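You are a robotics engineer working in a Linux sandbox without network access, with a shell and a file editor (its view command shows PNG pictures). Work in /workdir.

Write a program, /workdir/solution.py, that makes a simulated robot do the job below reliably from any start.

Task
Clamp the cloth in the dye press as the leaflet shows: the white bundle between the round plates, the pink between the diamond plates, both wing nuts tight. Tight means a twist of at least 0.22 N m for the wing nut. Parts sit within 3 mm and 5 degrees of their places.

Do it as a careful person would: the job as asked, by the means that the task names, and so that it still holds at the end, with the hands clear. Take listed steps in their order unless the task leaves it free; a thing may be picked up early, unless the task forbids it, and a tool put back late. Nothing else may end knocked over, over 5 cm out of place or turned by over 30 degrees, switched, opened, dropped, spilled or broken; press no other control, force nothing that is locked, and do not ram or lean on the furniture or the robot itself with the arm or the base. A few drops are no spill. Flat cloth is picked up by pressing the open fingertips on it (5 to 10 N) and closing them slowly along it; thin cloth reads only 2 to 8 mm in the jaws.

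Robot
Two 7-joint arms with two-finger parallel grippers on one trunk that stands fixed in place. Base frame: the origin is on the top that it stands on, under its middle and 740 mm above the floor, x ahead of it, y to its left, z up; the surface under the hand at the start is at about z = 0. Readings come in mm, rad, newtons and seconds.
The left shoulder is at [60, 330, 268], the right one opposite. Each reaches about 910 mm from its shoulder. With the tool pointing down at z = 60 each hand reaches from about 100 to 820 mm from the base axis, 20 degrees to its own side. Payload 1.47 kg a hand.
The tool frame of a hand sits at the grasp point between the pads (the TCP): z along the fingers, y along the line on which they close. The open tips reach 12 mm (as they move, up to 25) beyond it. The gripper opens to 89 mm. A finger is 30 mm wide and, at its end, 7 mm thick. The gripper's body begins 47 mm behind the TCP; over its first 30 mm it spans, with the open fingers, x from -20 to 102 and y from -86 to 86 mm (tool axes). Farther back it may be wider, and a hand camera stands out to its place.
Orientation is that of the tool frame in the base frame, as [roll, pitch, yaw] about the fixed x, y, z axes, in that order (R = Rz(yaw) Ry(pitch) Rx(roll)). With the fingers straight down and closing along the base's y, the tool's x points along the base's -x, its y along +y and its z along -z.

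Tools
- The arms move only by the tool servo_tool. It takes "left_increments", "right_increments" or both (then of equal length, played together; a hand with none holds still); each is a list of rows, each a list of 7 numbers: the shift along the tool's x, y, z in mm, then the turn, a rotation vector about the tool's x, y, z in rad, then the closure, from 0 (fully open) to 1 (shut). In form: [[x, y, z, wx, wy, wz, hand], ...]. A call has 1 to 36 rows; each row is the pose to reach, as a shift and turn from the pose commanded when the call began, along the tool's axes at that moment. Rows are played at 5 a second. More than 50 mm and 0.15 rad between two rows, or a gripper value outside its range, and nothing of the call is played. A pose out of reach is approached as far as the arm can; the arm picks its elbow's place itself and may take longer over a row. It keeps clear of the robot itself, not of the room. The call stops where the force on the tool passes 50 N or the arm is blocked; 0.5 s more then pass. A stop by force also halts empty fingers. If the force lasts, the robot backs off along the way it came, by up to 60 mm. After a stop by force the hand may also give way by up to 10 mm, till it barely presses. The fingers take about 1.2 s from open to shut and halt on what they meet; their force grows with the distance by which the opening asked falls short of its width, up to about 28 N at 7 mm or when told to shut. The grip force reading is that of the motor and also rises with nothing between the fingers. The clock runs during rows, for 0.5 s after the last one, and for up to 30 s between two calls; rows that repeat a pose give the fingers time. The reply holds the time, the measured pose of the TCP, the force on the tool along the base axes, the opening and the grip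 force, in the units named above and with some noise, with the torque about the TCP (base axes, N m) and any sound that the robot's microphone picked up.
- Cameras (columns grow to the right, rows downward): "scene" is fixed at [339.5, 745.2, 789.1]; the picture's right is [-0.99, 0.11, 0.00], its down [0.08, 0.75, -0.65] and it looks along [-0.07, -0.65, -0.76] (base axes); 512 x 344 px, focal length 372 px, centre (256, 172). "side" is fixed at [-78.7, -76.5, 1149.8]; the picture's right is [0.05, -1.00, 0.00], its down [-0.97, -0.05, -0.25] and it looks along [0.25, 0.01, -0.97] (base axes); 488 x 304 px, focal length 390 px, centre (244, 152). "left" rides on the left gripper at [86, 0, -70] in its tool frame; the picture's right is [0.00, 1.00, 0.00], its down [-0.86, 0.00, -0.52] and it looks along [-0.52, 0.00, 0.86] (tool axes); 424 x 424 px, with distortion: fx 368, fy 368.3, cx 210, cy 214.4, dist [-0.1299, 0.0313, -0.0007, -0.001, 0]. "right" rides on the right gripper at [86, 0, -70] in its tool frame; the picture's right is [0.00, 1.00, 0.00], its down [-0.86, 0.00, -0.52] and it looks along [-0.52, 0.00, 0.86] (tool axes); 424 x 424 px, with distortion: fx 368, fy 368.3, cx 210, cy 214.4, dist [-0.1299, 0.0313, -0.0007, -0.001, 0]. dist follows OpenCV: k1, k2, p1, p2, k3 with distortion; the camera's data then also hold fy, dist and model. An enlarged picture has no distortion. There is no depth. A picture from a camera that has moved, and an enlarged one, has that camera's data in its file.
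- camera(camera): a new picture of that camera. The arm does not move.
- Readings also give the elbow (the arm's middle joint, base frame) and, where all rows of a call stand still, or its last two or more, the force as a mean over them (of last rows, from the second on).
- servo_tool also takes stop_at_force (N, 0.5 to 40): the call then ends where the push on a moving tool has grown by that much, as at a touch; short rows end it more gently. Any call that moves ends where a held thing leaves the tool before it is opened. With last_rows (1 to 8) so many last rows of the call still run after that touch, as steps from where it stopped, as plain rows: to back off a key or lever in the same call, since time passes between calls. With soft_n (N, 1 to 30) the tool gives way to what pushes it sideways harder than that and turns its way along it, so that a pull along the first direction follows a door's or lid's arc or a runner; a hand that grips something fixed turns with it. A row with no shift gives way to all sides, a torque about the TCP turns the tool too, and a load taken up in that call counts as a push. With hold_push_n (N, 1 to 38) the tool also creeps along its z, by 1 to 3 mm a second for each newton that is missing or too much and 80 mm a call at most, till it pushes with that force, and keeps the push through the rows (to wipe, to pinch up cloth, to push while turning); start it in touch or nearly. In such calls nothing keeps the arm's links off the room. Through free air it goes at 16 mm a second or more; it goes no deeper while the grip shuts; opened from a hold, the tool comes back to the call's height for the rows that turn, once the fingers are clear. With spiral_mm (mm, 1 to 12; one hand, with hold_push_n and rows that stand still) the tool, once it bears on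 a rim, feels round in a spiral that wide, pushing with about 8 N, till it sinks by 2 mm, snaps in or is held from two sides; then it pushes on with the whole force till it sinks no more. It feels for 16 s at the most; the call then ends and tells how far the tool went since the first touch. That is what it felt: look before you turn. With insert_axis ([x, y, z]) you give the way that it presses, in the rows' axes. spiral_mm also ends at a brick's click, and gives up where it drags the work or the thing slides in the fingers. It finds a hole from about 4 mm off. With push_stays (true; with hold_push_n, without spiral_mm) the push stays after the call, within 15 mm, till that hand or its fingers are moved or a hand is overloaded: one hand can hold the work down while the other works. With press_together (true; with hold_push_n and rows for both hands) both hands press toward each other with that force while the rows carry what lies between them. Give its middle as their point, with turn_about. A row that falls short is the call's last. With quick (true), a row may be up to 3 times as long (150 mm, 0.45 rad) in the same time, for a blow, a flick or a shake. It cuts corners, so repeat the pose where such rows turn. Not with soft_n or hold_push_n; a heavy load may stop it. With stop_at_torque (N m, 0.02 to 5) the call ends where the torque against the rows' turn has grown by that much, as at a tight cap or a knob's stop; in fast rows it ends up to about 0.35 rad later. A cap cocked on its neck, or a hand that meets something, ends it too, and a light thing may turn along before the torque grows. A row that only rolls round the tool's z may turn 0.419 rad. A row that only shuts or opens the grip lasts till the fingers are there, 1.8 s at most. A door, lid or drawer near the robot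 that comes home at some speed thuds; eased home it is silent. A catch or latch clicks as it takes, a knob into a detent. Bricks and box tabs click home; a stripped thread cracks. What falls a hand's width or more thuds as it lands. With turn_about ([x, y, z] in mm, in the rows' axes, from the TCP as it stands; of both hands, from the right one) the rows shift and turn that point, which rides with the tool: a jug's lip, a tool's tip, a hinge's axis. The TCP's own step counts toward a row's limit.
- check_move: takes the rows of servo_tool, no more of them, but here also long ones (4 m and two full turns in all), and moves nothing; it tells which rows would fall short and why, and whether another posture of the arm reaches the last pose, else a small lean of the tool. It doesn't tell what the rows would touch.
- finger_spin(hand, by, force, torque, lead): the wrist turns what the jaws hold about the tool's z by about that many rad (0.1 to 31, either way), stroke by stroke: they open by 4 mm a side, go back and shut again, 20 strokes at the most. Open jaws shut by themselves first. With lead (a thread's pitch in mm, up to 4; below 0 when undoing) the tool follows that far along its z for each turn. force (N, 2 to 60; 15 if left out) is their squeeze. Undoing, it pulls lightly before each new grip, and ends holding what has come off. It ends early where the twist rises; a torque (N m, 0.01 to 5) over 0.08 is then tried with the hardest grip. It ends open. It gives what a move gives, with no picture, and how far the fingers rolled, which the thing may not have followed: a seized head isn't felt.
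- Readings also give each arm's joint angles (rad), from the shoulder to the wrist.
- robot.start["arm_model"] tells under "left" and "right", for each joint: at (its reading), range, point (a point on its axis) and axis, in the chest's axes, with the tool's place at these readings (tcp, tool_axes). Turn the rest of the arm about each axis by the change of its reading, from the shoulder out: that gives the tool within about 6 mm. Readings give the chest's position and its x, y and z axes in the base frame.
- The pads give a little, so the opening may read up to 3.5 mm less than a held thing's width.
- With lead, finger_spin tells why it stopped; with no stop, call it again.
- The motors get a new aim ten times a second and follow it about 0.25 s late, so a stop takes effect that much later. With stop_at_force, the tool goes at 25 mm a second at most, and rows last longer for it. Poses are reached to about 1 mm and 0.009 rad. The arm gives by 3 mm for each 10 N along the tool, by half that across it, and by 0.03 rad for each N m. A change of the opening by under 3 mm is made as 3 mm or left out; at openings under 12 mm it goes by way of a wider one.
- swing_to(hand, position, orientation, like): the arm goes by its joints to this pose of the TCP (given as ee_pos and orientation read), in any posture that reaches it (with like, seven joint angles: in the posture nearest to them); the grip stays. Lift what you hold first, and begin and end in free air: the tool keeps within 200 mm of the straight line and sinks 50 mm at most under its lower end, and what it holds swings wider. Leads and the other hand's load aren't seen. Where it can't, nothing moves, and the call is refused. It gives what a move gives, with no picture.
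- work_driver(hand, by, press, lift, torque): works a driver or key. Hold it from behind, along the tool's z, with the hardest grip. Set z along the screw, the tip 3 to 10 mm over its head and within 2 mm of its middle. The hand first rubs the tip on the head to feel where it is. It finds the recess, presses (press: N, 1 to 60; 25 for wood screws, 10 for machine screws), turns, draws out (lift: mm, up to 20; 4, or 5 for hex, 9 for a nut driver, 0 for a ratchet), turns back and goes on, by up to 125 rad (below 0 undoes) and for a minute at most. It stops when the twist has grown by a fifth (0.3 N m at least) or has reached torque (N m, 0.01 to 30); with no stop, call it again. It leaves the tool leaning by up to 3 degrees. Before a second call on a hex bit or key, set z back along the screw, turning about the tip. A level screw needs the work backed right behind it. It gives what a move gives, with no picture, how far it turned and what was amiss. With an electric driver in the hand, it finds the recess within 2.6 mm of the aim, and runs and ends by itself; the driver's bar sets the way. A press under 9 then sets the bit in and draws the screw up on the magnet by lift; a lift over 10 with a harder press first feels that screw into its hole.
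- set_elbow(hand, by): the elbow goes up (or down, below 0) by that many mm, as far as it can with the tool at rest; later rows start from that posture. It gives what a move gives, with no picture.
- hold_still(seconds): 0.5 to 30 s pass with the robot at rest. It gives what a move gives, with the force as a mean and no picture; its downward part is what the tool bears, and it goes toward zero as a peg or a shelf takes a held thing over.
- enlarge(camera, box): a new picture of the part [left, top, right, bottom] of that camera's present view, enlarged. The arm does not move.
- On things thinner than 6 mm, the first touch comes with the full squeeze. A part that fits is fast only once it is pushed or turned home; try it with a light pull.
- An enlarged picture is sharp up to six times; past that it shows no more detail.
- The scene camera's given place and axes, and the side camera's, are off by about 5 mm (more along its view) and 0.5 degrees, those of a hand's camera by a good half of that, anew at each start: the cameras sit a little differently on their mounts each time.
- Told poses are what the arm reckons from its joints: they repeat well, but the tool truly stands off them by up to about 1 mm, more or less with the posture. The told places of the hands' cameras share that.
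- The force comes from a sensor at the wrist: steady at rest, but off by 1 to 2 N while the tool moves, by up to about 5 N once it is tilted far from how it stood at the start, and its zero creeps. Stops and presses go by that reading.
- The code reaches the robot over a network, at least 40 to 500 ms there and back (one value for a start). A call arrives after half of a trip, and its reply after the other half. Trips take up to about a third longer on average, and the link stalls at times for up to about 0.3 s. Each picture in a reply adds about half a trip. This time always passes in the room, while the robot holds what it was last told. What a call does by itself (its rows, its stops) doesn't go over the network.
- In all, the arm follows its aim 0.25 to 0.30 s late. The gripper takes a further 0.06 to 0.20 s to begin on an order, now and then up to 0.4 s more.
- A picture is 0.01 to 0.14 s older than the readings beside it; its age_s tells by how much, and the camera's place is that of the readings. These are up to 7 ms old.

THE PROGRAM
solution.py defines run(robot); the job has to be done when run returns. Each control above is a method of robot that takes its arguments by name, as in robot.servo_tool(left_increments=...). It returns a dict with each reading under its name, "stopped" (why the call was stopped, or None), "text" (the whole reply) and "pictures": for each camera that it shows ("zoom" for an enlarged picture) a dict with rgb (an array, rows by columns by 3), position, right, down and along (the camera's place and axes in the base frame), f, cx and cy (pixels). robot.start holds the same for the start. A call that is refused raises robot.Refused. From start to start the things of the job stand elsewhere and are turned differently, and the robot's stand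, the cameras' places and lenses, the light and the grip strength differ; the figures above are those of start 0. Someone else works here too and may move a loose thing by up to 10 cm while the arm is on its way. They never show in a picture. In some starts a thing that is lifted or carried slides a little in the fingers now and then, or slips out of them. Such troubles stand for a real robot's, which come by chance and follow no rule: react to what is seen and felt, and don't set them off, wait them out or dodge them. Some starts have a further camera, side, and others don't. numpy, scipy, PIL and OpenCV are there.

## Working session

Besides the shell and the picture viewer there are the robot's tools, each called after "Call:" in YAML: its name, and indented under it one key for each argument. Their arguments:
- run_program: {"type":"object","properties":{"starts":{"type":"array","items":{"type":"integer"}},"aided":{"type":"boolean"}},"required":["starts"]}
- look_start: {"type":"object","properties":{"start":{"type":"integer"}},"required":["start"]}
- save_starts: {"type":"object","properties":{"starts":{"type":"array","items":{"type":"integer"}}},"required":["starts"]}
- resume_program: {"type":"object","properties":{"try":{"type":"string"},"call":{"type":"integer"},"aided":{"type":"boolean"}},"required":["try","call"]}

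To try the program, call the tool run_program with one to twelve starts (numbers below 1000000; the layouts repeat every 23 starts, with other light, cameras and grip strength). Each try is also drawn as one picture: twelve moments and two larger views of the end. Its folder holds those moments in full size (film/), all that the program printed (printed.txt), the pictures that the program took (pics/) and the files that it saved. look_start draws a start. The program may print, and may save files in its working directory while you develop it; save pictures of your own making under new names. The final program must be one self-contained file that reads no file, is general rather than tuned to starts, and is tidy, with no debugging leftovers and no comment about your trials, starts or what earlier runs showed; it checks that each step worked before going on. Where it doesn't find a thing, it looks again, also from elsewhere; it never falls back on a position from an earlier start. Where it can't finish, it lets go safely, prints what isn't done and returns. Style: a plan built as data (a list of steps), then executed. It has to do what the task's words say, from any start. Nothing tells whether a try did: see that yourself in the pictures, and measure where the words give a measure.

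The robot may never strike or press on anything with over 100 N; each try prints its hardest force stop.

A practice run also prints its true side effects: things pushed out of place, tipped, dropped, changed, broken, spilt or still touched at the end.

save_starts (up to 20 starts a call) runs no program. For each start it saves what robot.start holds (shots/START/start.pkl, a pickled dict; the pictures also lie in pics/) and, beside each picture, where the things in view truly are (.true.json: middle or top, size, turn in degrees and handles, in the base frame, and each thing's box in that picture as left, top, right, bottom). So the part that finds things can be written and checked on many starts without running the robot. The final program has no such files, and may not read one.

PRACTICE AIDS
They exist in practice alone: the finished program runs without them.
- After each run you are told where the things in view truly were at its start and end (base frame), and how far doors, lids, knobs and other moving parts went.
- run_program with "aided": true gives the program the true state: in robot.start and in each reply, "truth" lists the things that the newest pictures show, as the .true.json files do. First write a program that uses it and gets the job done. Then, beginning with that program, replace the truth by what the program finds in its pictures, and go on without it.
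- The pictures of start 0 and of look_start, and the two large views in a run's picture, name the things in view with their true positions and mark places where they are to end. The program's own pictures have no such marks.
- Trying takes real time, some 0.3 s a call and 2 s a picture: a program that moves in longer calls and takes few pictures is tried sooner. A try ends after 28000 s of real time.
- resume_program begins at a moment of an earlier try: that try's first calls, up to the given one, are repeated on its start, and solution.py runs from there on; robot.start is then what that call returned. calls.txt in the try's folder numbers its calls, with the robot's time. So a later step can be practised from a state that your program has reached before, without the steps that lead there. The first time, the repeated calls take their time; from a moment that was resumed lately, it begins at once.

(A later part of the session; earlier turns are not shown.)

Call:
run_program:
  starts: [110,111,112,113,114,115,116,117,118,119,120,121]

```text
start 110: the program ran to its end; ended at 1378 s after 866 calls; force stops 0; side effects: none; picture: runs/038_start110/film.png
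truly, at the start (base frame, mm): dye press base middle [94.0, -163.0, 59.0], turned 74.0 degrees; round plate middle [172.0, 45.0, 5.0], turned -80.0 degrees; white cloth bundle middle [236.0, 228.0, 9.0], turned -68.0 degrees; round plate middle [346.0, 126.0, 5.0], turned -102.0 degrees; diamond plate middle [214.0, -320.0, 5.0], turned -84.0 degrees; pink cloth bundle middle [280.0, -508.0, 9.0], turned -51.0 degrees; diamond plate middle [312.0, -353.0, 5.0], turned -90.0 degrees; clamp bar middle [430.0, 18.0, 6.0], turned 86.0 degrees; thick washer middle [339.0, -120.0, 4.0], turned 48.0 degrees; thick washer middle [304.0, -183.0, 4.0], turned 167.0 degrees; wing nut middle [225.0, -180.0, 8.0], turned 128.0 degrees; wing nut middle [283.0, -64.0, 10.0], turned 40.0 degrees; sealed dye tub middle [515.0, -480.0, 42.0], turned -74.0 degrees; sealed dye tub middle [355.0, -650.0, 42.0], turned -83.0 degrees; leaflet middle [578.0, -184.0, 133.0], turned -90.0 degrees; sealed dye tub middle [605.0, -650.0, 42.0], turned -65.0 degrees
truly, at the end (base frame, mm): dye press base middle [107.0, -124.0, 59.0], turned 74.0 degrees; round plate middle [108.0, -125.0, 42.0], turned -106.0 degrees; white cloth bundle middle [108.0, -125.0, 29.0], turned 74.0 degrees; round plate middle [106.0, -124.0, 15.0], turned -106.0 degrees; diamond plate middle [107.0, -123.0, 78.0], turned -106.0 degrees; pink cloth bundle middle [107.0, -124.0, 65.0], turned 74.0 degrees; diamond plate middle [107.0, -124.0, 51.0], turned 74.0 degrees; clamp bar middle [107.0, -123.0, 89.0], turned 74.0 degrees; thick washer middle [88.0, -190.0, 99.0], turned 125.0 degrees; thick washer middle [125.0, -59.0, 99.0], turned -133.0 degrees; wing nut middle [126.0, -59.0, 113.0], turned 131.0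 degrees; wing nut middle [88.0, -190.0, 113.0], turned 158.0 degrees; sealed dye tub middle [355.0, -650.0, 42.0], turned -83.0 degrees
first round plate: the round plate slipped out of the fingers
tighten the first wing nut: tight at 0.42 N m
tighten the second wing nut: tight at 0.51 N m

start 111: the program ran to its end; ended at 1436 s after 807 calls; force stops 0; side effects: none; picture: runs/038_start111/film.png
truly, at the start (base frame, mm): dye press base middle [234.0, -192.0, 59.0], turned -88.0 degrees; round plate middle [178.0, 13.0, 5.0], turned -85.0 degrees; white cloth bundle middle [241.0, 200.0, 9.0], turned -119.0 degrees; round plate middle [255.0, 24.0, 5.0], turned -92.0 degrees; diamond plate middle [176.0, -439.0, 5.0], turned -77.0 degrees; pink cloth bundle middle [128.0, -588.0, 9.0], turned -91.0 degrees; diamond plate middle [289.0, -421.0, 5.0], turned -108.0 degrees; clamp bar middle [89.0, -179.0, 6.0], turned 108.0 degrees; thick washer middle [350.0, -263.0, 4.0], turned 157.0 degrees; thick washer middle [318.0, -45.0, 4.0], turned 85.0 degrees; wing nut middle [356.0, -132.0, 10.0], turned 16.0 degrees; wing nut middle [335.0, -313.0, 10.0], turned 5.0 degrees; sealed dye tub middle [515.0, -580.0, 42.0], turned -74.0 degrees; leaflet middle [527.0, -288.0, 133.0], turned -88.0 degrees; sealed dye tub middle [515.0, 180.0, 42.0], turned -101.0 degrees; sealed dye tub middle [355.0, -750.0, 42.0], turned -83.0 degrees
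truly, at the end (base frame, mm): dye press base middle [233.0, -192.0, 59.0], turned -89.0 degrees; round plate middle [233.0, -192.0, 42.0], turned -89.0 degrees; white cloth bundle middle [233.0, -192.0, 29.0], turned -89.0 degrees; round plate middle [234.0, -193.0, 16.0], turned -89.0 degrees; diamond plate middle [233.0, -193.0, 78.0], turned 91.0 degrees; pink cloth bundle middle [233.0, -192.0, 65.0], turned 92.0 degrees; diamond plate middle [233.0, -192.0, 51.0], turned 91.0 degrees; clamp bar middle [233.0, -192.0, 89.0], turned 91.0 degrees; thick washer middle [231.0, -125.0, 99.0], turned -175.0 degrees; thick washer middle [234.0, -260.0, 99.0], turned 18.0 degrees; wing nut middle [231.0, -124.0, 113.0], turned -25.0 degrees; wing nut middle [235.0, -260.0, 113.0], turned 68.0 degrees; sealed dye tub middle [355.0, -750.0, 42.0], turned -83.0 degrees; sealed dye tub middle [515.0, -580.0, 42.0], turned -74.0 degrees
tighten the first wing nut: tight at 0.58 N m
tighten the second wing nut: tight at 0.55 N m

start 112: the program ran to its end; ended at 1142 s after 684 calls; force stops 0; side effects: none; picture: runs/038_start112/film.png
truly, at the start (base frame, mm): dye press base middle [189.0, 87.0, 59.0], turned -99.0 degrees; round plate middle [204.0, 304.0, 5.0], turned -80.0 degrees; white cloth bundle middle [304.0, 476.0, 9.0], turned 80.0 degrees; round plate middle [337.0, 296.0, 5.0], turned -98.0 degrees; diamond plate middle [89.0, -117.0, 5.0], turned -99.0 degrees; pink cloth bundle middle [344.0, -207.0, 9.0], turned -120.0 degrees; diamond plate middle [245.0, -127.0, 5.0], turned -85.0 degrees; clamp bar middle [374.0, 85.0, 6.0], turned -84.0 degrees; thick washer middle [388.0, -51.0, 4.0], turned -27.0 degrees;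 thick washer middle [446.0, 153.0, 4.0], turned -99.0 degrees; wing nut middle [298.0, 168.0, 10.0], turned -30.0 degrees; wing nut middle [315.0, -39.0, 10.0], turned 0.0 degrees; leaflet middle [587.0, 122.0, 133.0], turned -94.0 degrees; sealed dye tub middle [515.0, 480.0, 42.0], turned -101.0 degrees
truly, at the end (base frame, mm): dye press base middle [187.0, 87.0, 59.0], turned -98.0 degrees; round plate middle [188.0, 87.0, 42.0], turned 82.0 degrees; white cloth bundle middle [188.0, 87.0, 29.0], turned -97.0 degrees; round plate middle [188.0, 87.0, 15.0], turned 82.0 degrees; diamond plate middle [187.0, 87.0, 78.0], turned 82.0 degrees; pink cloth bundle middle [188.0, 87.0, 65.0], turned -98.0 degrees; diamond plate middle [188.0, 86.0, 51.0], turned -98.0 degrees; clamp bar middle [188.0, 86.0, 89.0], turned -97.0 degrees; thick washer middle [178.0, 19.0, 99.0], turned -41.0 degrees; thick washer middle [197.0, 154.0, 99.0], turned -102.0 degrees; wing nut middle [178.0, 20.0, 113.0], turned -41.0 degrees; wing nut middle [196.0, 154.0, 113.0], turned -19.0 degrees; sealed dye tub middle [355.0, 650.0, 42.0], turned -110.0 degrees
tighten the first wing nut: tight at 0.45 N m
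tighten the second wing nut: tight at 0.44 N m

start 113: the program ran to its end; ended at 1642 s after 1114 calls; force stops 0; side effects: none; picture: runs/038_start113/film.png
truly, at the start (base frame, mm): dye press base middle [196.0, -84.0, 59.0], turned -100.0 degrees; round plate middle [154.0, 126.0, 5.0], turned -106.0 degrees; white cloth bundle middle [224.0, 297.0, 9.0], turned -55.0 degrees; round plate middle [283.0, 132.0, 5.0], turned -90.0 degrees; diamond plate middle [169.0, -330.0, 5.0], turned -77.0 degrees; pink cloth bundle middle [196.0, -478.0, 9.0], turned -89.0 degrees; diamond plate middle [300.0, -328.0, 5.0], turned -94.0 degrees; clamp bar middle [416.0, -221.0, 6.0], turned 90.0 degrees; thick washer middle [381.0, 68.0, 4.0], turned -73.0 degrees; thick washer middle [307.0, -165.0, 4.0], turned -78.0 degrees; wing nut middle [336.0, 7.0, 8.0], turned 23.0 degrees; wing nut middle [318.0, -57.0, 10.0], turned -25.0 degrees; leaflet middle [562.0, -110.0, 133.0], turned -95.0 degrees; sealed dye tub middle [515.0, 280.0, 42.0], turned -101.0 degrees; sealed dye tub middle [515.0, -480.0, 42.0], turned -74.0 degrees
truly, at the end (base frame, mm): dye press base middle [196.0, -84.0, 59.0], turned -100.0 degrees; round plate middle [196.0, -84.0, 42.0], turned -100.0 degrees; white cloth bundle middle [196.0, -84.0, 29.0], turned 80.0 degrees; round plate middle [196.0, -85.0, 16.0], turned -100.0 degrees; diamond plate middle [195.0, -84.0, 78.0], turned 80.0 degrees; pink cloth bundle middle [195.0, -84.0, 65.0], turned 80.0 degrees; diamond plate middle [197.0, -84.0, 51.0], turned -100.0 degrees; clamp bar middle [196.0, -84.0, 89.0], turned 79.0 degrees; thick washer middle [183.0, -151.0, 99.0], turned -97.0 degrees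; thick washer middle [208.0, -18.0, 99.0], turned -99.0 degrees; wing nut middle [208.0, -17.0, 113.0], turned 36.0 degrees; wing nut middle [184.0, -151.0, 113.0], turned -77.0 degrees; sealed dye tub middle [355.0, -650.0, 42.0], turned -83.0 degrees; wound wool ball middle [335.0, 870.0, 32.0], turned 60.0 degrees; sealed dye tub middle [355.0, 450.0, 42.0], turned -110.0 degrees
first round plate: the round plate slipped out of the fingers
white bundle: the white bundle slipped out of the fingers
second round plate: the round plate slipped out of the fingers
first diamond plate: the diamond plate slipped out of the fingers
first washer: the washer slipped out of the fingers
put on the second wing nut: the wing nut slipped out of the fingers
put on the second wing nut: the wing nut slipped out of the fingers
tighten the first wing nut: tight at 0.51 N m
tighten the second wing nut: tight at 0.55 N m

start 114: the program ran to its end; ended at 1198 s after 872 calls; force stops 0; side effects: none; picture: runs/038_start114/film.png
truly, at the start (base frame, mm): dye press base middle [404.0, 180.0, 59.0], turned 97.0 degrees; round plate middle [106.0, 129.0, 5.0], turned -56.0 degrees; white cloth bundle middle [284.0, 301.0, 9.0], turned 81.0 degrees; round plate middle [242.0, 142.0, 5.0], turned -106.0 degrees; diamond plate middle [199.0, -298.0, 5.0], turned -82.0 degrees; pink cloth bundle middle [291.0, -511.0, 9.0], turned 29.0 degrees; diamond plate middle [302.0, -331.0, 5.0], turned -105.0 degrees; clamp bar middle [435.0, -113.0, 6.0], turned -75.0 degrees; thick washer middle [139.0, -60.0, 4.0], turned 82.0 degrees; thick washer middle [279.0, -207.0, 4.0], turned 154.0 degrees; wing nut middle [231.0, -111.0, 8.0], turned -159.0 degrees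; wing nut middle [316.0, -62.0, 8.0], turned -51.0 degrees; sealed dye tub middle [515.0, 280.0, 42.0], turned -101.0 degrees; leaflet middle [596.0, 8.0, 133.0], turned -92.0 degrees; sealed dye tub middle [355.0, 450.0, 42.0], turned -110.0 degrees
truly, at the end (base frame, mm): dye press base middle [403.0, 180.0, 59.0], turned 97.0 degrees; round plate middle [404.0, 181.0, 42.0], turned 97.0 degrees; white cloth bundle middle [404.0, 180.0, 29.0], turned -83.0 degrees; round plate middle [404.0, 180.0, 16.0], turned -83.0 degrees; diamond plate middle [403.0, 181.0, 78.0], turned 97.0 degrees; pink cloth bundle middle [404.0, 179.0, 65.0], turned 97.0 degrees; diamond plate middle [404.0, 180.0, 51.0], turned -83.0 degrees; clamp bar middle [403.0, 181.0, 89.0], turned -83.0 degrees; thick washer middle [411.0, 113.0, 99.0], turned 59.0 degrees; thick washer middle [394.0, 248.0, 99.0], turned -151.0 degrees; wing nut middle [412.0, 113.0, 113.0], turned -127.0 degrees; wing nut middle [395.0, 248.0, 113.0], turned -85.0 degrees; sealed dye tub middle [355.0, -650.0, 42.0], turned -83.0 degrees; wound wool ball middle [335.0, 870.0, 32.0], turned 60.0 degrees; sealed dye tub middle [355.0, 450.0, 42.0], turned -110.0 degrees
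tighten the first wing nut: tight at 0.68 N m
tighten the second wing nut: tight at 0.59 N m

start 115: the program ran to its end; ended at 1136 s after 864 calls; force stops 0; side effects: none; picture: runs/038_start115/film.png
truly, at the start (base frame, mm): dye press base middle [158.0, -34.0, 59.0], turned -1.0 degrees; round plate middle [160.0, 230.0, 5.0], turned -86.0 degrees; white cloth bundle middle [367.0, 402.0, 9.0], turned 84.0 degrees; round plate middle [325.0, 234.0, 5.0], turned -106.0 degrees; diamond plate middle [183.0, -239.0, 5.0], turned -118.0 degrees; pink cloth bundle middle [241.0, -487.0, 9.0], turned 155.0 degrees; diamond plate middle [318.0, -196.0, 5.0], turned -84.0 degrees; clamp bar middle [414.0, -95.0, 6.0], turned 95.0 degrees; thick washer middle [387.0, -259.0, 4.0], turned -83.0 degrees; thick washer middle [130.0, -115.0, 4.0], turned 117.0 degrees; wing nut middle [345.0, 73.0, 10.0], turned 13.0 degrees; wing nut middle [233.0, 87.0, 8.0], turned 45.0 degrees; leaflet middle [595.0, 24.0, 133.0], turned -89.0 degrees; sealed dye tub middle [515.0, -380.0, 42.0], turned -74.0 degrees; sealed dye tub middle [515.0, 380.0, 42.0], turned -101.0 degrees; sealed dye tub middle [355.0, -550.0, 42.0], turned -83.0 degrees
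truly, at the end (base frame, mm): dye press base middle [179.0, -35.0, 59.0], turned -3.0 degrees; round plate middle [180.0, -35.0, 42.0], turned -3.0 degrees; white cloth bundle middle [179.0, -35.0, 29.0], turned -3.0 degrees; round plate middle [179.0, -36.0, 16.0], turned 177.0 degrees; diamond plate middle [179.0, -35.0, 78.0], turned 177.0 degrees; pink cloth bundle middle [180.0, -35.0, 65.0], turned 177.0 degrees; diamond plate middle [179.0, -35.0, 51.0], turned -3.0 degrees; clamp bar middle [179.0, -35.0, 89.0], turned -3.0 degrees; thick washer middle [248.0, -38.0, 99.0], turned -55.0 degrees; thick washer middle [111.0, -31.0, 99.0], turned 103.0 degrees; wing nut middle [111.0, -32.0, 113.0], turned 127.0 degrees; wing nut middle [247.0, -39.0, 113.0], turned 174.0 degrees; sealed dye tub middle [355.0, -550.0, 42.0], turned -83.0 degrees; sealed dye tub middle [355.0, 550.0, 42.0], turned -110.0 degrees
tighten the first wing nut: tight at 0.45 N m
tighten the second wing nut: tight at 0.67 N m

start 116: the program ran to its end; ended at 1242 s after 813 calls; force stops 0; side effects: none; picture: runs/038_start116/film.png
truly, at the start (base frame, mm): dye press base middle [219.0, 7.0, 59.0], turned -96.0 degrees; round plate middle [111.0, 118.0, 5.0], turned -93.0 degrees; white cloth bundle middle [346.0, 341.0, 9.0], turned -129.0 degrees; round plate middle [218.0, 233.0, 5.0], turned -86.0 degrees; diamond plate middle [188.0, -251.0, 5.0], turned -63.0 degrees; pink cloth bundle middle [162.0, -420.0, 9.0], turned 30.0 degrees; diamond plate middle [344.0, -219.0, 5.0], turned -88.0 degrees; clamp bar middle [383.0, 40.0, 6.0], turned -80.0 degrees; thick washer middle [436.0, -118.0, 4.0], turned -41.0 degrees; thick washer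 middle [118.0, -45.0, 4.0], turned -116.0 degrees; wing nut middle [308.0, 134.0, 10.0], turned 22.0 degrees; wing nut middle [330.0, -92.0, 8.0], turned 62.0 degrees; sealed dye tub middle [515.0, -380.0, 42.0], turned -74.0 degrees; leaflet middle [601.0, 65.0, 133.0], turned -94.0 degrees; sealed dye tub middle [515.0, 380.0, 42.0], turned -101.0 degrees
truly, at the end (base frame, mm): dye press base middle [220.0, 6.0, 59.0], turned -96.0 degrees; round plate middle [219.0, 7.0, 42.0], turned -97.0 degrees; white cloth bundle middle [220.0, 6.0, 29.0], turned 84.0 degrees; round plate middle [220.0, 6.0, 16.0], turned -96.0 degrees; diamond plate middle [220.0, 6.0, 78.0], turned 83.0 degrees; pink cloth bundle middle [220.0, 7.0, 65.0], turned -96.0 degrees; diamond plate middle [220.0, 7.0, 51.0], turned -96.0 degrees; clamp bar middle [220.0, 7.0, 89.0], turned -97.0 degrees; thick washer middle [211.0, -61.0, 99.0], turned 1.0 degrees; thick washer middle [227.0, 74.0, 99.0], turned -180.0 degrees; wing nut middle [212.0, -61.0, 113.0], turned 40.0 degrees; wing nut middle [227.0, 74.0, 113.0], turned -176.0 degrees; sealed dye tub middle [355.0, -550.0, 42.0], turned -83.0 degrees; sealed dye tub middle [355.0, 550.0, 42.0], turned -110.0 degrees; wound wool ball middle [335.0, 970.0, 32.0], turned 60.0 degrees
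tighten the first wing nut: tight at 0.45 N m
tighten the second wing nut: tight at 0.56 N m

start 117: the program ran to its end; ended at 1188 s after 865 calls; force stops 0; side effects: none; picture: runs/038_start117/film.png
truly, at the start (base frame, mm): dye press base middle [209.0, 91.0, 59.0], turned -82.0 degrees; round plate middle [183.0, 356.0, 5.0], turned -76.0 degrees; white cloth bundle middle [368.0, 468.0, 9.0], turned -15.0 degrees; round plate middle [420.0, 269.0, 5.0], turned 105.0 degrees; diamond plate middle [131.0, -121.0, 5.0], turned -65.0 degrees; pink cloth bundle middle [325.0, -336.0, 9.0], turned -146.0 degrees; diamond plate middle [282.0, -157.0, 5.0], turned -70.0 degrees; clamp bar middle [421.0, -87.0, 6.0], turned -77.0 degrees; thick washer middle [74.0, 110.0, 4.0], turned -70.0 degrees; thick washer middle [438.0, 105.0, 4.0], turned -66.0 degrees; wing nut middle [349.0, 102.0, 8.0], turned -2.0 degrees; wing nut middle [313.0, 19.0, 8.0], turned -70.0 degrees; leaflet middle [598.0, 116.0, 133.0], turned -87.0 degrees; sealed dye tub middle [515.0, 480.0, 42.0], turned -101.0 degrees; sealed dye tub middle [515.0, -280.0, 42.0], turned -74.0 degrees
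truly, at the end (base frame, mm): dye press base middle [208.0, 92.0, 59.0], turned -82.0 degrees; round plate middle [208.0, 92.0, 42.0], turned 98.0 degrees; white cloth bundle middle [208.0, 92.0, 29.0], turned -82.0 degrees; round plate middle [209.0, 92.0, 16.0], turned 98.0 degrees; diamond plate middle [208.0, 93.0, 78.0], turned -82.0 degrees; pink cloth bundle middle [208.0, 92.0, 65.0], turned -83.0 degrees; diamond plate middle [208.0, 92.0, 51.0], turned -82.0 degrees; clamp bar middle [207.0, 93.0, 89.0], turned -82.0 degrees; thick washer middle [199.0, 160.0, 99.0], turned -52.0 degrees; thick washer middle [217.0, 25.0, 99.0], turned -104.0 degrees; wing nut middle [218.0, 25.0, 113.0], turned -69.0 degrees; wing nut middle [199.0, 160.0, 113.0], turned -174.0 degrees; sealed dye tub middle [355.0, 650.0, 42.0], turned -110.0 degrees; sealed dye tub middle [355.0, -450.0, 42.0], turned -83.0 degrees
put on the first wing nut: the wing nut slipped out of the fingers
put on the second wing nut: the wing nut slipped out of the fingers
tighten the first wing nut: tight at 0.43 N m
tighten the second wing nut: tight at 0.59 N m

start 118: the program ran to its end; ended at 1011 s after 738 calls; force stops 0; side effects: none; picture: runs/038_start118/film.png
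truly, at the start (base frame, mm): dye press base middle [216.0, 1.0, 59.0], turned -98.0 degrees; round plate middle [222.0, 221.0, 5.0], turned -89.0 degrees; white cloth bundle middle [380.0, 350.0, 9.0], turned 179.0 degrees; round plate middle [295.0, 215.0, 5.0], turned -90.0 degrees; diamond plate middle [164.0, -208.0, 5.0], turned -100.0 degrees; pink cloth bundle middle [386.0, -432.0, 9.0], turned 90.0 degrees; diamond plate middle [393.0, -135.0, 5.0], turned -90.0 degrees; clamp bar middle [419.0, 207.0, 6.0], turned -100.0 degrees; thick washer middle [123.0, 249.0, 4.0], turned 106.0 degrees; thick washer middle [431.0, 88.0, 4.0], turned -28.0 degrees; wing nut middle [347.0, 99.0, 8.0], turned -21.0 degrees; wing nut middle [337.0, -19.0, 10.0], turned 26.0 degrees; leaflet middle [597.0, -5.0, 133.0], turned -94.0 degrees; sealed dye tub middle [515.0, 380.0, 42.0], turned -101.0 degrees; sealed dye tub middle [515.0, -380.0, 42.0], turned -74.0 degrees
truly, at the end (base frame, mm): dye press base middle [216.0, 1.0, 59.0], turned -98.0 degrees; round plate middle [216.0, 1.0, 42.0], turned -98.0 degrees; white cloth bundle middle [216.0, 1.0, 29.0], turned 82.0 degrees; round plate middle [217.0, 2.0, 16.0], turned -98.0 degrees; diamond plate middle [216.0, 0.0, 78.0], turned 81.0 degrees; pink cloth bundle middle [216.0, 1.0, 65.0], turned -99.0 degrees; diamond plate middle [216.0, 1.0, 51.0], turned -99.0 degrees; clamp bar middle [216.0, 0.0, 89.0], turned -99.0 degrees; thick washer middle [226.0, 68.0, 99.0], turned -166.0 degrees; thick washer middle [205.0, -67.0, 99.0], turned -82.0 degrees; wing nut middle [226.0, 68.0, 113.0], turned -7.0 degrees; wing nut middle [206.0, -66.0, 113.0], turned -84.0 degrees; sealed dye tub middle [355.0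, 550.0, 42.0], turned -110.0 degrees; sealed dye tub middle [355.0, -550.0, 42.0], turned -83.0 degrees; wound wool ball middle [335.0, 970.0, 32.0], turned 60.0 degrees
tighten the first wing nut: tight at 0.61 N m
tighten the second wing nut: tight at 0.52 N m

start 119: the program ran to its end; ended at 1037 s after 759 calls; force stops 0; side effects: none; picture: runs/038_start119/film.png
truly, at the start (base frame, mm): dye press base middle [173.0, -23.0, 59.0], turned -146.0 degrees; round plate middle [204.0, 212.0, 5.0], turned -89.0 degrees; white cloth bundle middle [294.0, 321.0, 9.0], turned 178.0 degrees; round plate middle [354.0, 189.0, 5.0], turned -70.0 degrees; diamond plate middle [202.0, -237.0, 5.0], turned -104.0 degrees; pink cloth bundle middle [242.0, -395.0, 9.0], turned 134.0 degrees; diamond plate middle [307.0, -234.0, 5.0], turned -100.0 degrees; clamp bar middle [369.0, 6.0, 6.0], turned -92.0 degrees; thick washer middle [350.0, -119.0, 4.0], turned 74.0 degrees; thick washer middle [85.0, 130.0, 4.0], turned -155.0 degrees; wing nut middle [310.0, 14.0, 8.0], turned 158.0 degrees; wing nut middle [310.0, -72.0, 10.0], turned 3.0 degrees; leaflet middle [566.0, 51.0, 133.0], turned -104.0 degrees; sealed dye tub middle [515.0, 380.0, 42.0], turned -101.0 degrees; sealed dye tub middle [515.0, -380.0, 42.0], turned -74.0 degrees; sealed dye tub middle [355.0, 550.0, 42.0], turned -110.0 degrees
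truly, at the end (base frame, mm): dye press base middle [172.0, -21.0, 59.0], turned -147.0 degrees; round plate middle [172.0, -21.0, 42.0], turned -147.0 degrees; white cloth bundle middle [172.0, -22.0, 29.0], turned 33.0 degrees; round plate middle [172.0, -21.0, 16.0], turned -148.0 degrees; diamond plate middle [172.0, -21.0, 78.0], turned 33.0 degrees; pink cloth bundle middle [172.0, -21.0, 65.0], turned -147.0 degrees; diamond plate middle [172.0, -21.0, 51.0], turned -147.0 degrees; clamp bar middle [171.0, -22.0, 89.0], turned -147.0 degrees; thick washer middle [114.0, -58.0, 99.0], turned 69.0 degrees; thick washer middle [229.0, 16.0, 99.0], turned -104.0 degrees; wing nut middle [229.0, 16.0, 113.0], turned 73.0 degrees; wing nut middle [115.0, -58.0, 113.0], turned 59.0 degrees; sealed dye tub middle [355.0, -550.0, 42.0], turned -83.0 degrees; sealed dye tub middle [355.0, 550.0, 42.0], turned -110.0 degrees
first round plate: the round plate slipped out of the fingers
tighten the first wing nut: tight at 0.38 N m
tighten the second wing nut: tight at 0.46 N m

start 120: the program ran to its end; ended at 1009 s after 715 calls; force stops 0; side effects: none; picture: runs/038_start120/film.png
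truly, at the start (base frame, mm): dye press base middle [227.0, 0.0, 59.0], turned -90.0 degrees; round plate middle [215.0, 209.0, 5.0], turned -99.0 degrees; white cloth bundle middle [277.0, 397.0, 9.0], turned -133.0 degrees; round plate middle [365.0, 221.0, 5.0], turned -123.0 degrees; diamond plate middle [90.0, -130.0, 5.0], turned -110.0 degrees; pink cloth bundle middle [338.0, -399.0, 9.0], turned 135.0 degrees; diamond plate middle [333.0, -217.0, 5.0], turned -69.0 degrees; clamp bar middle [105.0, 110.0, 6.0], turned -84.0 degrees; thick washer middle [370.0, 106.0, 4.0], turned 6.0 degrees; thick washer middle [322.0, 91.0, 4.0], turned -17.0 degrees; wing nut middle [354.0, 41.0, 10.0], turned 10.0 degrees; wing nut middle [335.0, -17.0, 8.0], turned 116.0 degrees; leaflet middle [519.0, -99.0, 133.0], turned -85.0 degrees; sealed dye tub middle [515.0, -380.0, 42.0], turned -74.0 degrees; sealed dye tub middle [515.0, 380.0, 42.0], turned -101.0 degrees
truly, at the end (base frame, mm): dye press base middle [226.0, 1.0, 59.0], turned -90.0 degrees; round plate middle [226.0, 1.0, 42.0], turned -91.0 degrees; white cloth bundle middle [226.0, 0.0, 29.0], turned 90.0 degrees; round plate middle [226.0, 0.0, 16.0], turned -91.0 degrees; diamond plate middle [226.0, 0.0, 78.0], turned 89.0 degrees; pink cloth bundle middle [227.0, 1.0, 65.0], turned -91.0 degrees; diamond plate middle [227.0, 0.0, 51.0], turned -90.0 degrees; clamp bar middle [226.0, 1.0, 89.0], turned -91.0 degrees; thick washer middle [227.0, 68.0, 99.0], turned -7.0 degrees; thick washer middle [225.0, -67.0, 99.0], turned -48.0 degrees; wing nut middle [226.0, -67.0, 113.0], turned -89.0 degrees; wing nut middle [227.0, 69.0, 113.0], turned 50.0 degrees; sealed dye tub middle [355.0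, 550.0, 42.0], turned -110.0 degrees; sealed dye tub middle [355.0, -550.0, 42.0], turned -83.0 degrees
tighten the first wing nut: tight at 0.48 N m
tighten the second wing nut: tight at 0.66 N m

start 121: the program ran to its end; ended at 1212 s after 887 calls; force stops 0; side effects: none; picture: runs/038_start121/film.png
truly, at the start (base frame, mm): dye press base middle [186.0, -50.0, 59.0], turned -91.0 degrees; round plate middle [150.0, 144.0, 5.0], turned -92.0 degrees; white cloth bundle middle [326.0, 354.0, 9.0], turned 161.0 degrees; round plate middle [307.0, 116.0, 5.0], turned -77.0 degrees; diamond plate middle [158.0, -249.0, 5.0], turned -91.0 degrees; pink cloth bundle middle [148.0, -442.0, 9.0], turned 9.0 degrees; diamond plate middle [320.0, -246.0, 5.0], turned -91.0 degrees; clamp bar middle [-31.0, -160.0, 6.0], turned -107.0 degrees; thick washer middle [37.0, 126.0, 4.0], turned 169.0 degrees; thick washer middle [274.0, -99.0, 4.0], turned -42.0 degrees; wing nut middle [328.0, -51.0, 8.0], turned 108.0 degrees; wing nut middle [264.0, -24.0, 10.0], turned -6.0 degrees; leaflet middle [534.0, -2.0, 133.0], turned -87.0 degrees; sealed dye tub middle [465.0, 330.0, 42.0], turned -101.0 degrees; sealed dye tub middle [465.0, -430.0, 42.0], turned -74.0 degrees; sealed dye tub middle [305.0, -600.0, 42.0], turned -83.0 degrees
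truly, at the end (base frame, mm): dye press base middle [185.0, -50.0, 59.0], turned -91.0 degrees; round plate middle [185.0, -51.0, 42.0], turned -91.0 degrees; white cloth bundle middle [184.0, -51.0, 29.0], turned 89.0 degrees; round plate middle [185.0, -50.0, 15.0], turned -91.0 degrees; diamond plate middle [185.0, -51.0, 78.0], turned -91.0 degrees; pink cloth bundle middle [185.0, -50.0, 65.0], turned 89.0 degrees; diamond plate middle [185.0, -50.0, 51.0], turned -91.0 degrees; clamp bar middle [185.0, -51.0, 89.0], turned -92.0 degrees; thick washer middle [187.0, 19.0, 99.0], turned 76.0 degrees; thick washer middle [184.0, -118.0, 99.0], turned -77.0 degrees; wing nut middle [186.0, 18.0, 113.0], turned 141.0 degrees; wing nut middle [183.0, -118.0, 113.0], turned 99.0 degrees; sealed dye tub middle [305.0, -600.0, 42.0], turned -83.0 degrees; sealed dye tub middle [305.0, 500.0, 42.0], turned -110.0 degrees; wound wool ball middle [285.0, 920.0, 32.0], turned 60.0 degrees
tighten the first wing nut: tight at 0.45 N m
tighten the second wing nut: tight at 0.45 N m
```

View /workdir/runs/038_start113/film.png

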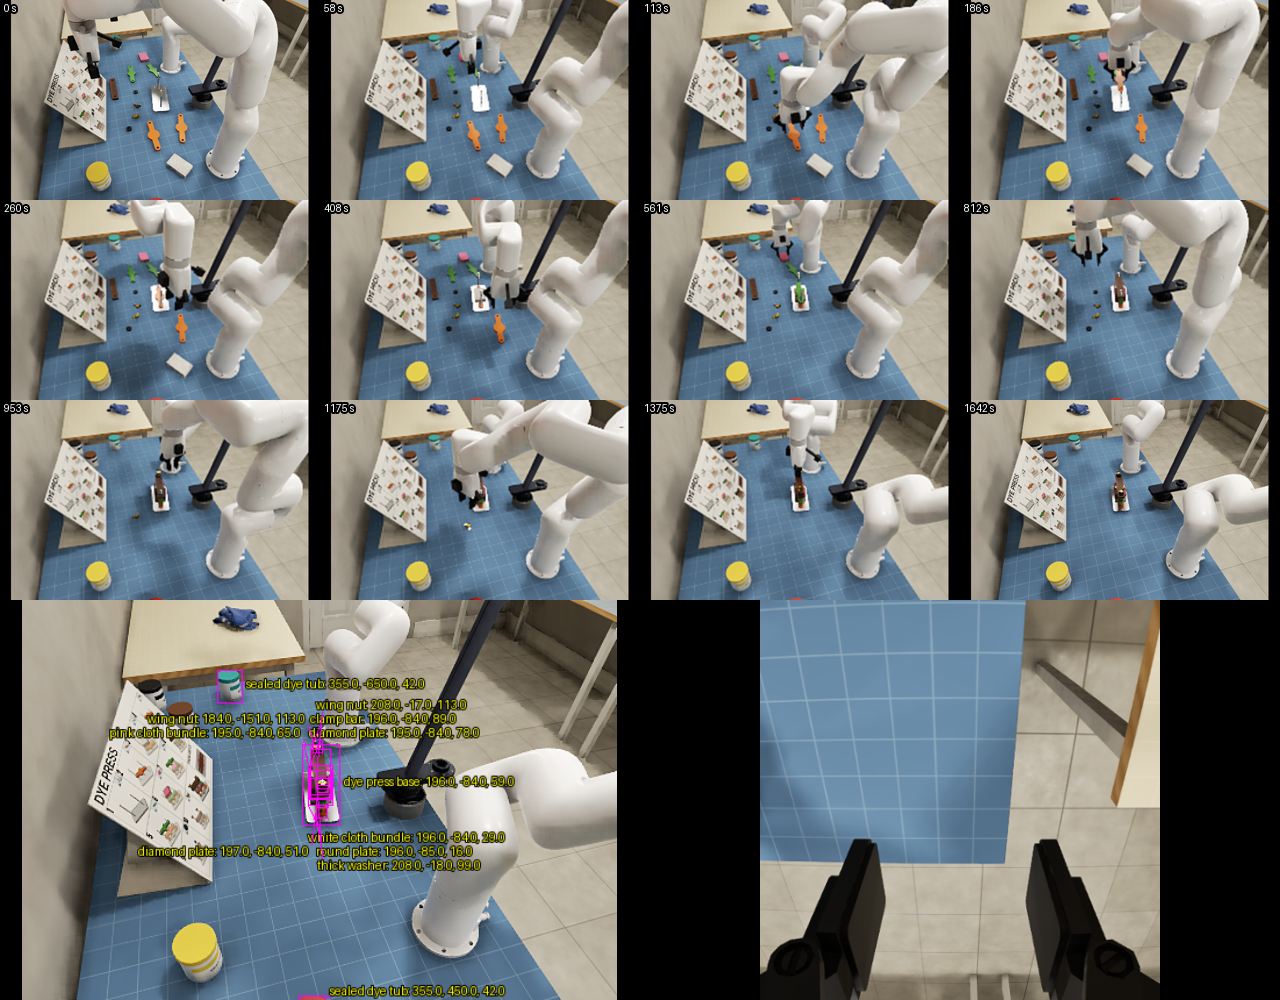

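```bash
cd /workdir; md5sum solution.py
```

```text
a76501e39fa1be37c8648ff853dff01c  solution.py
```

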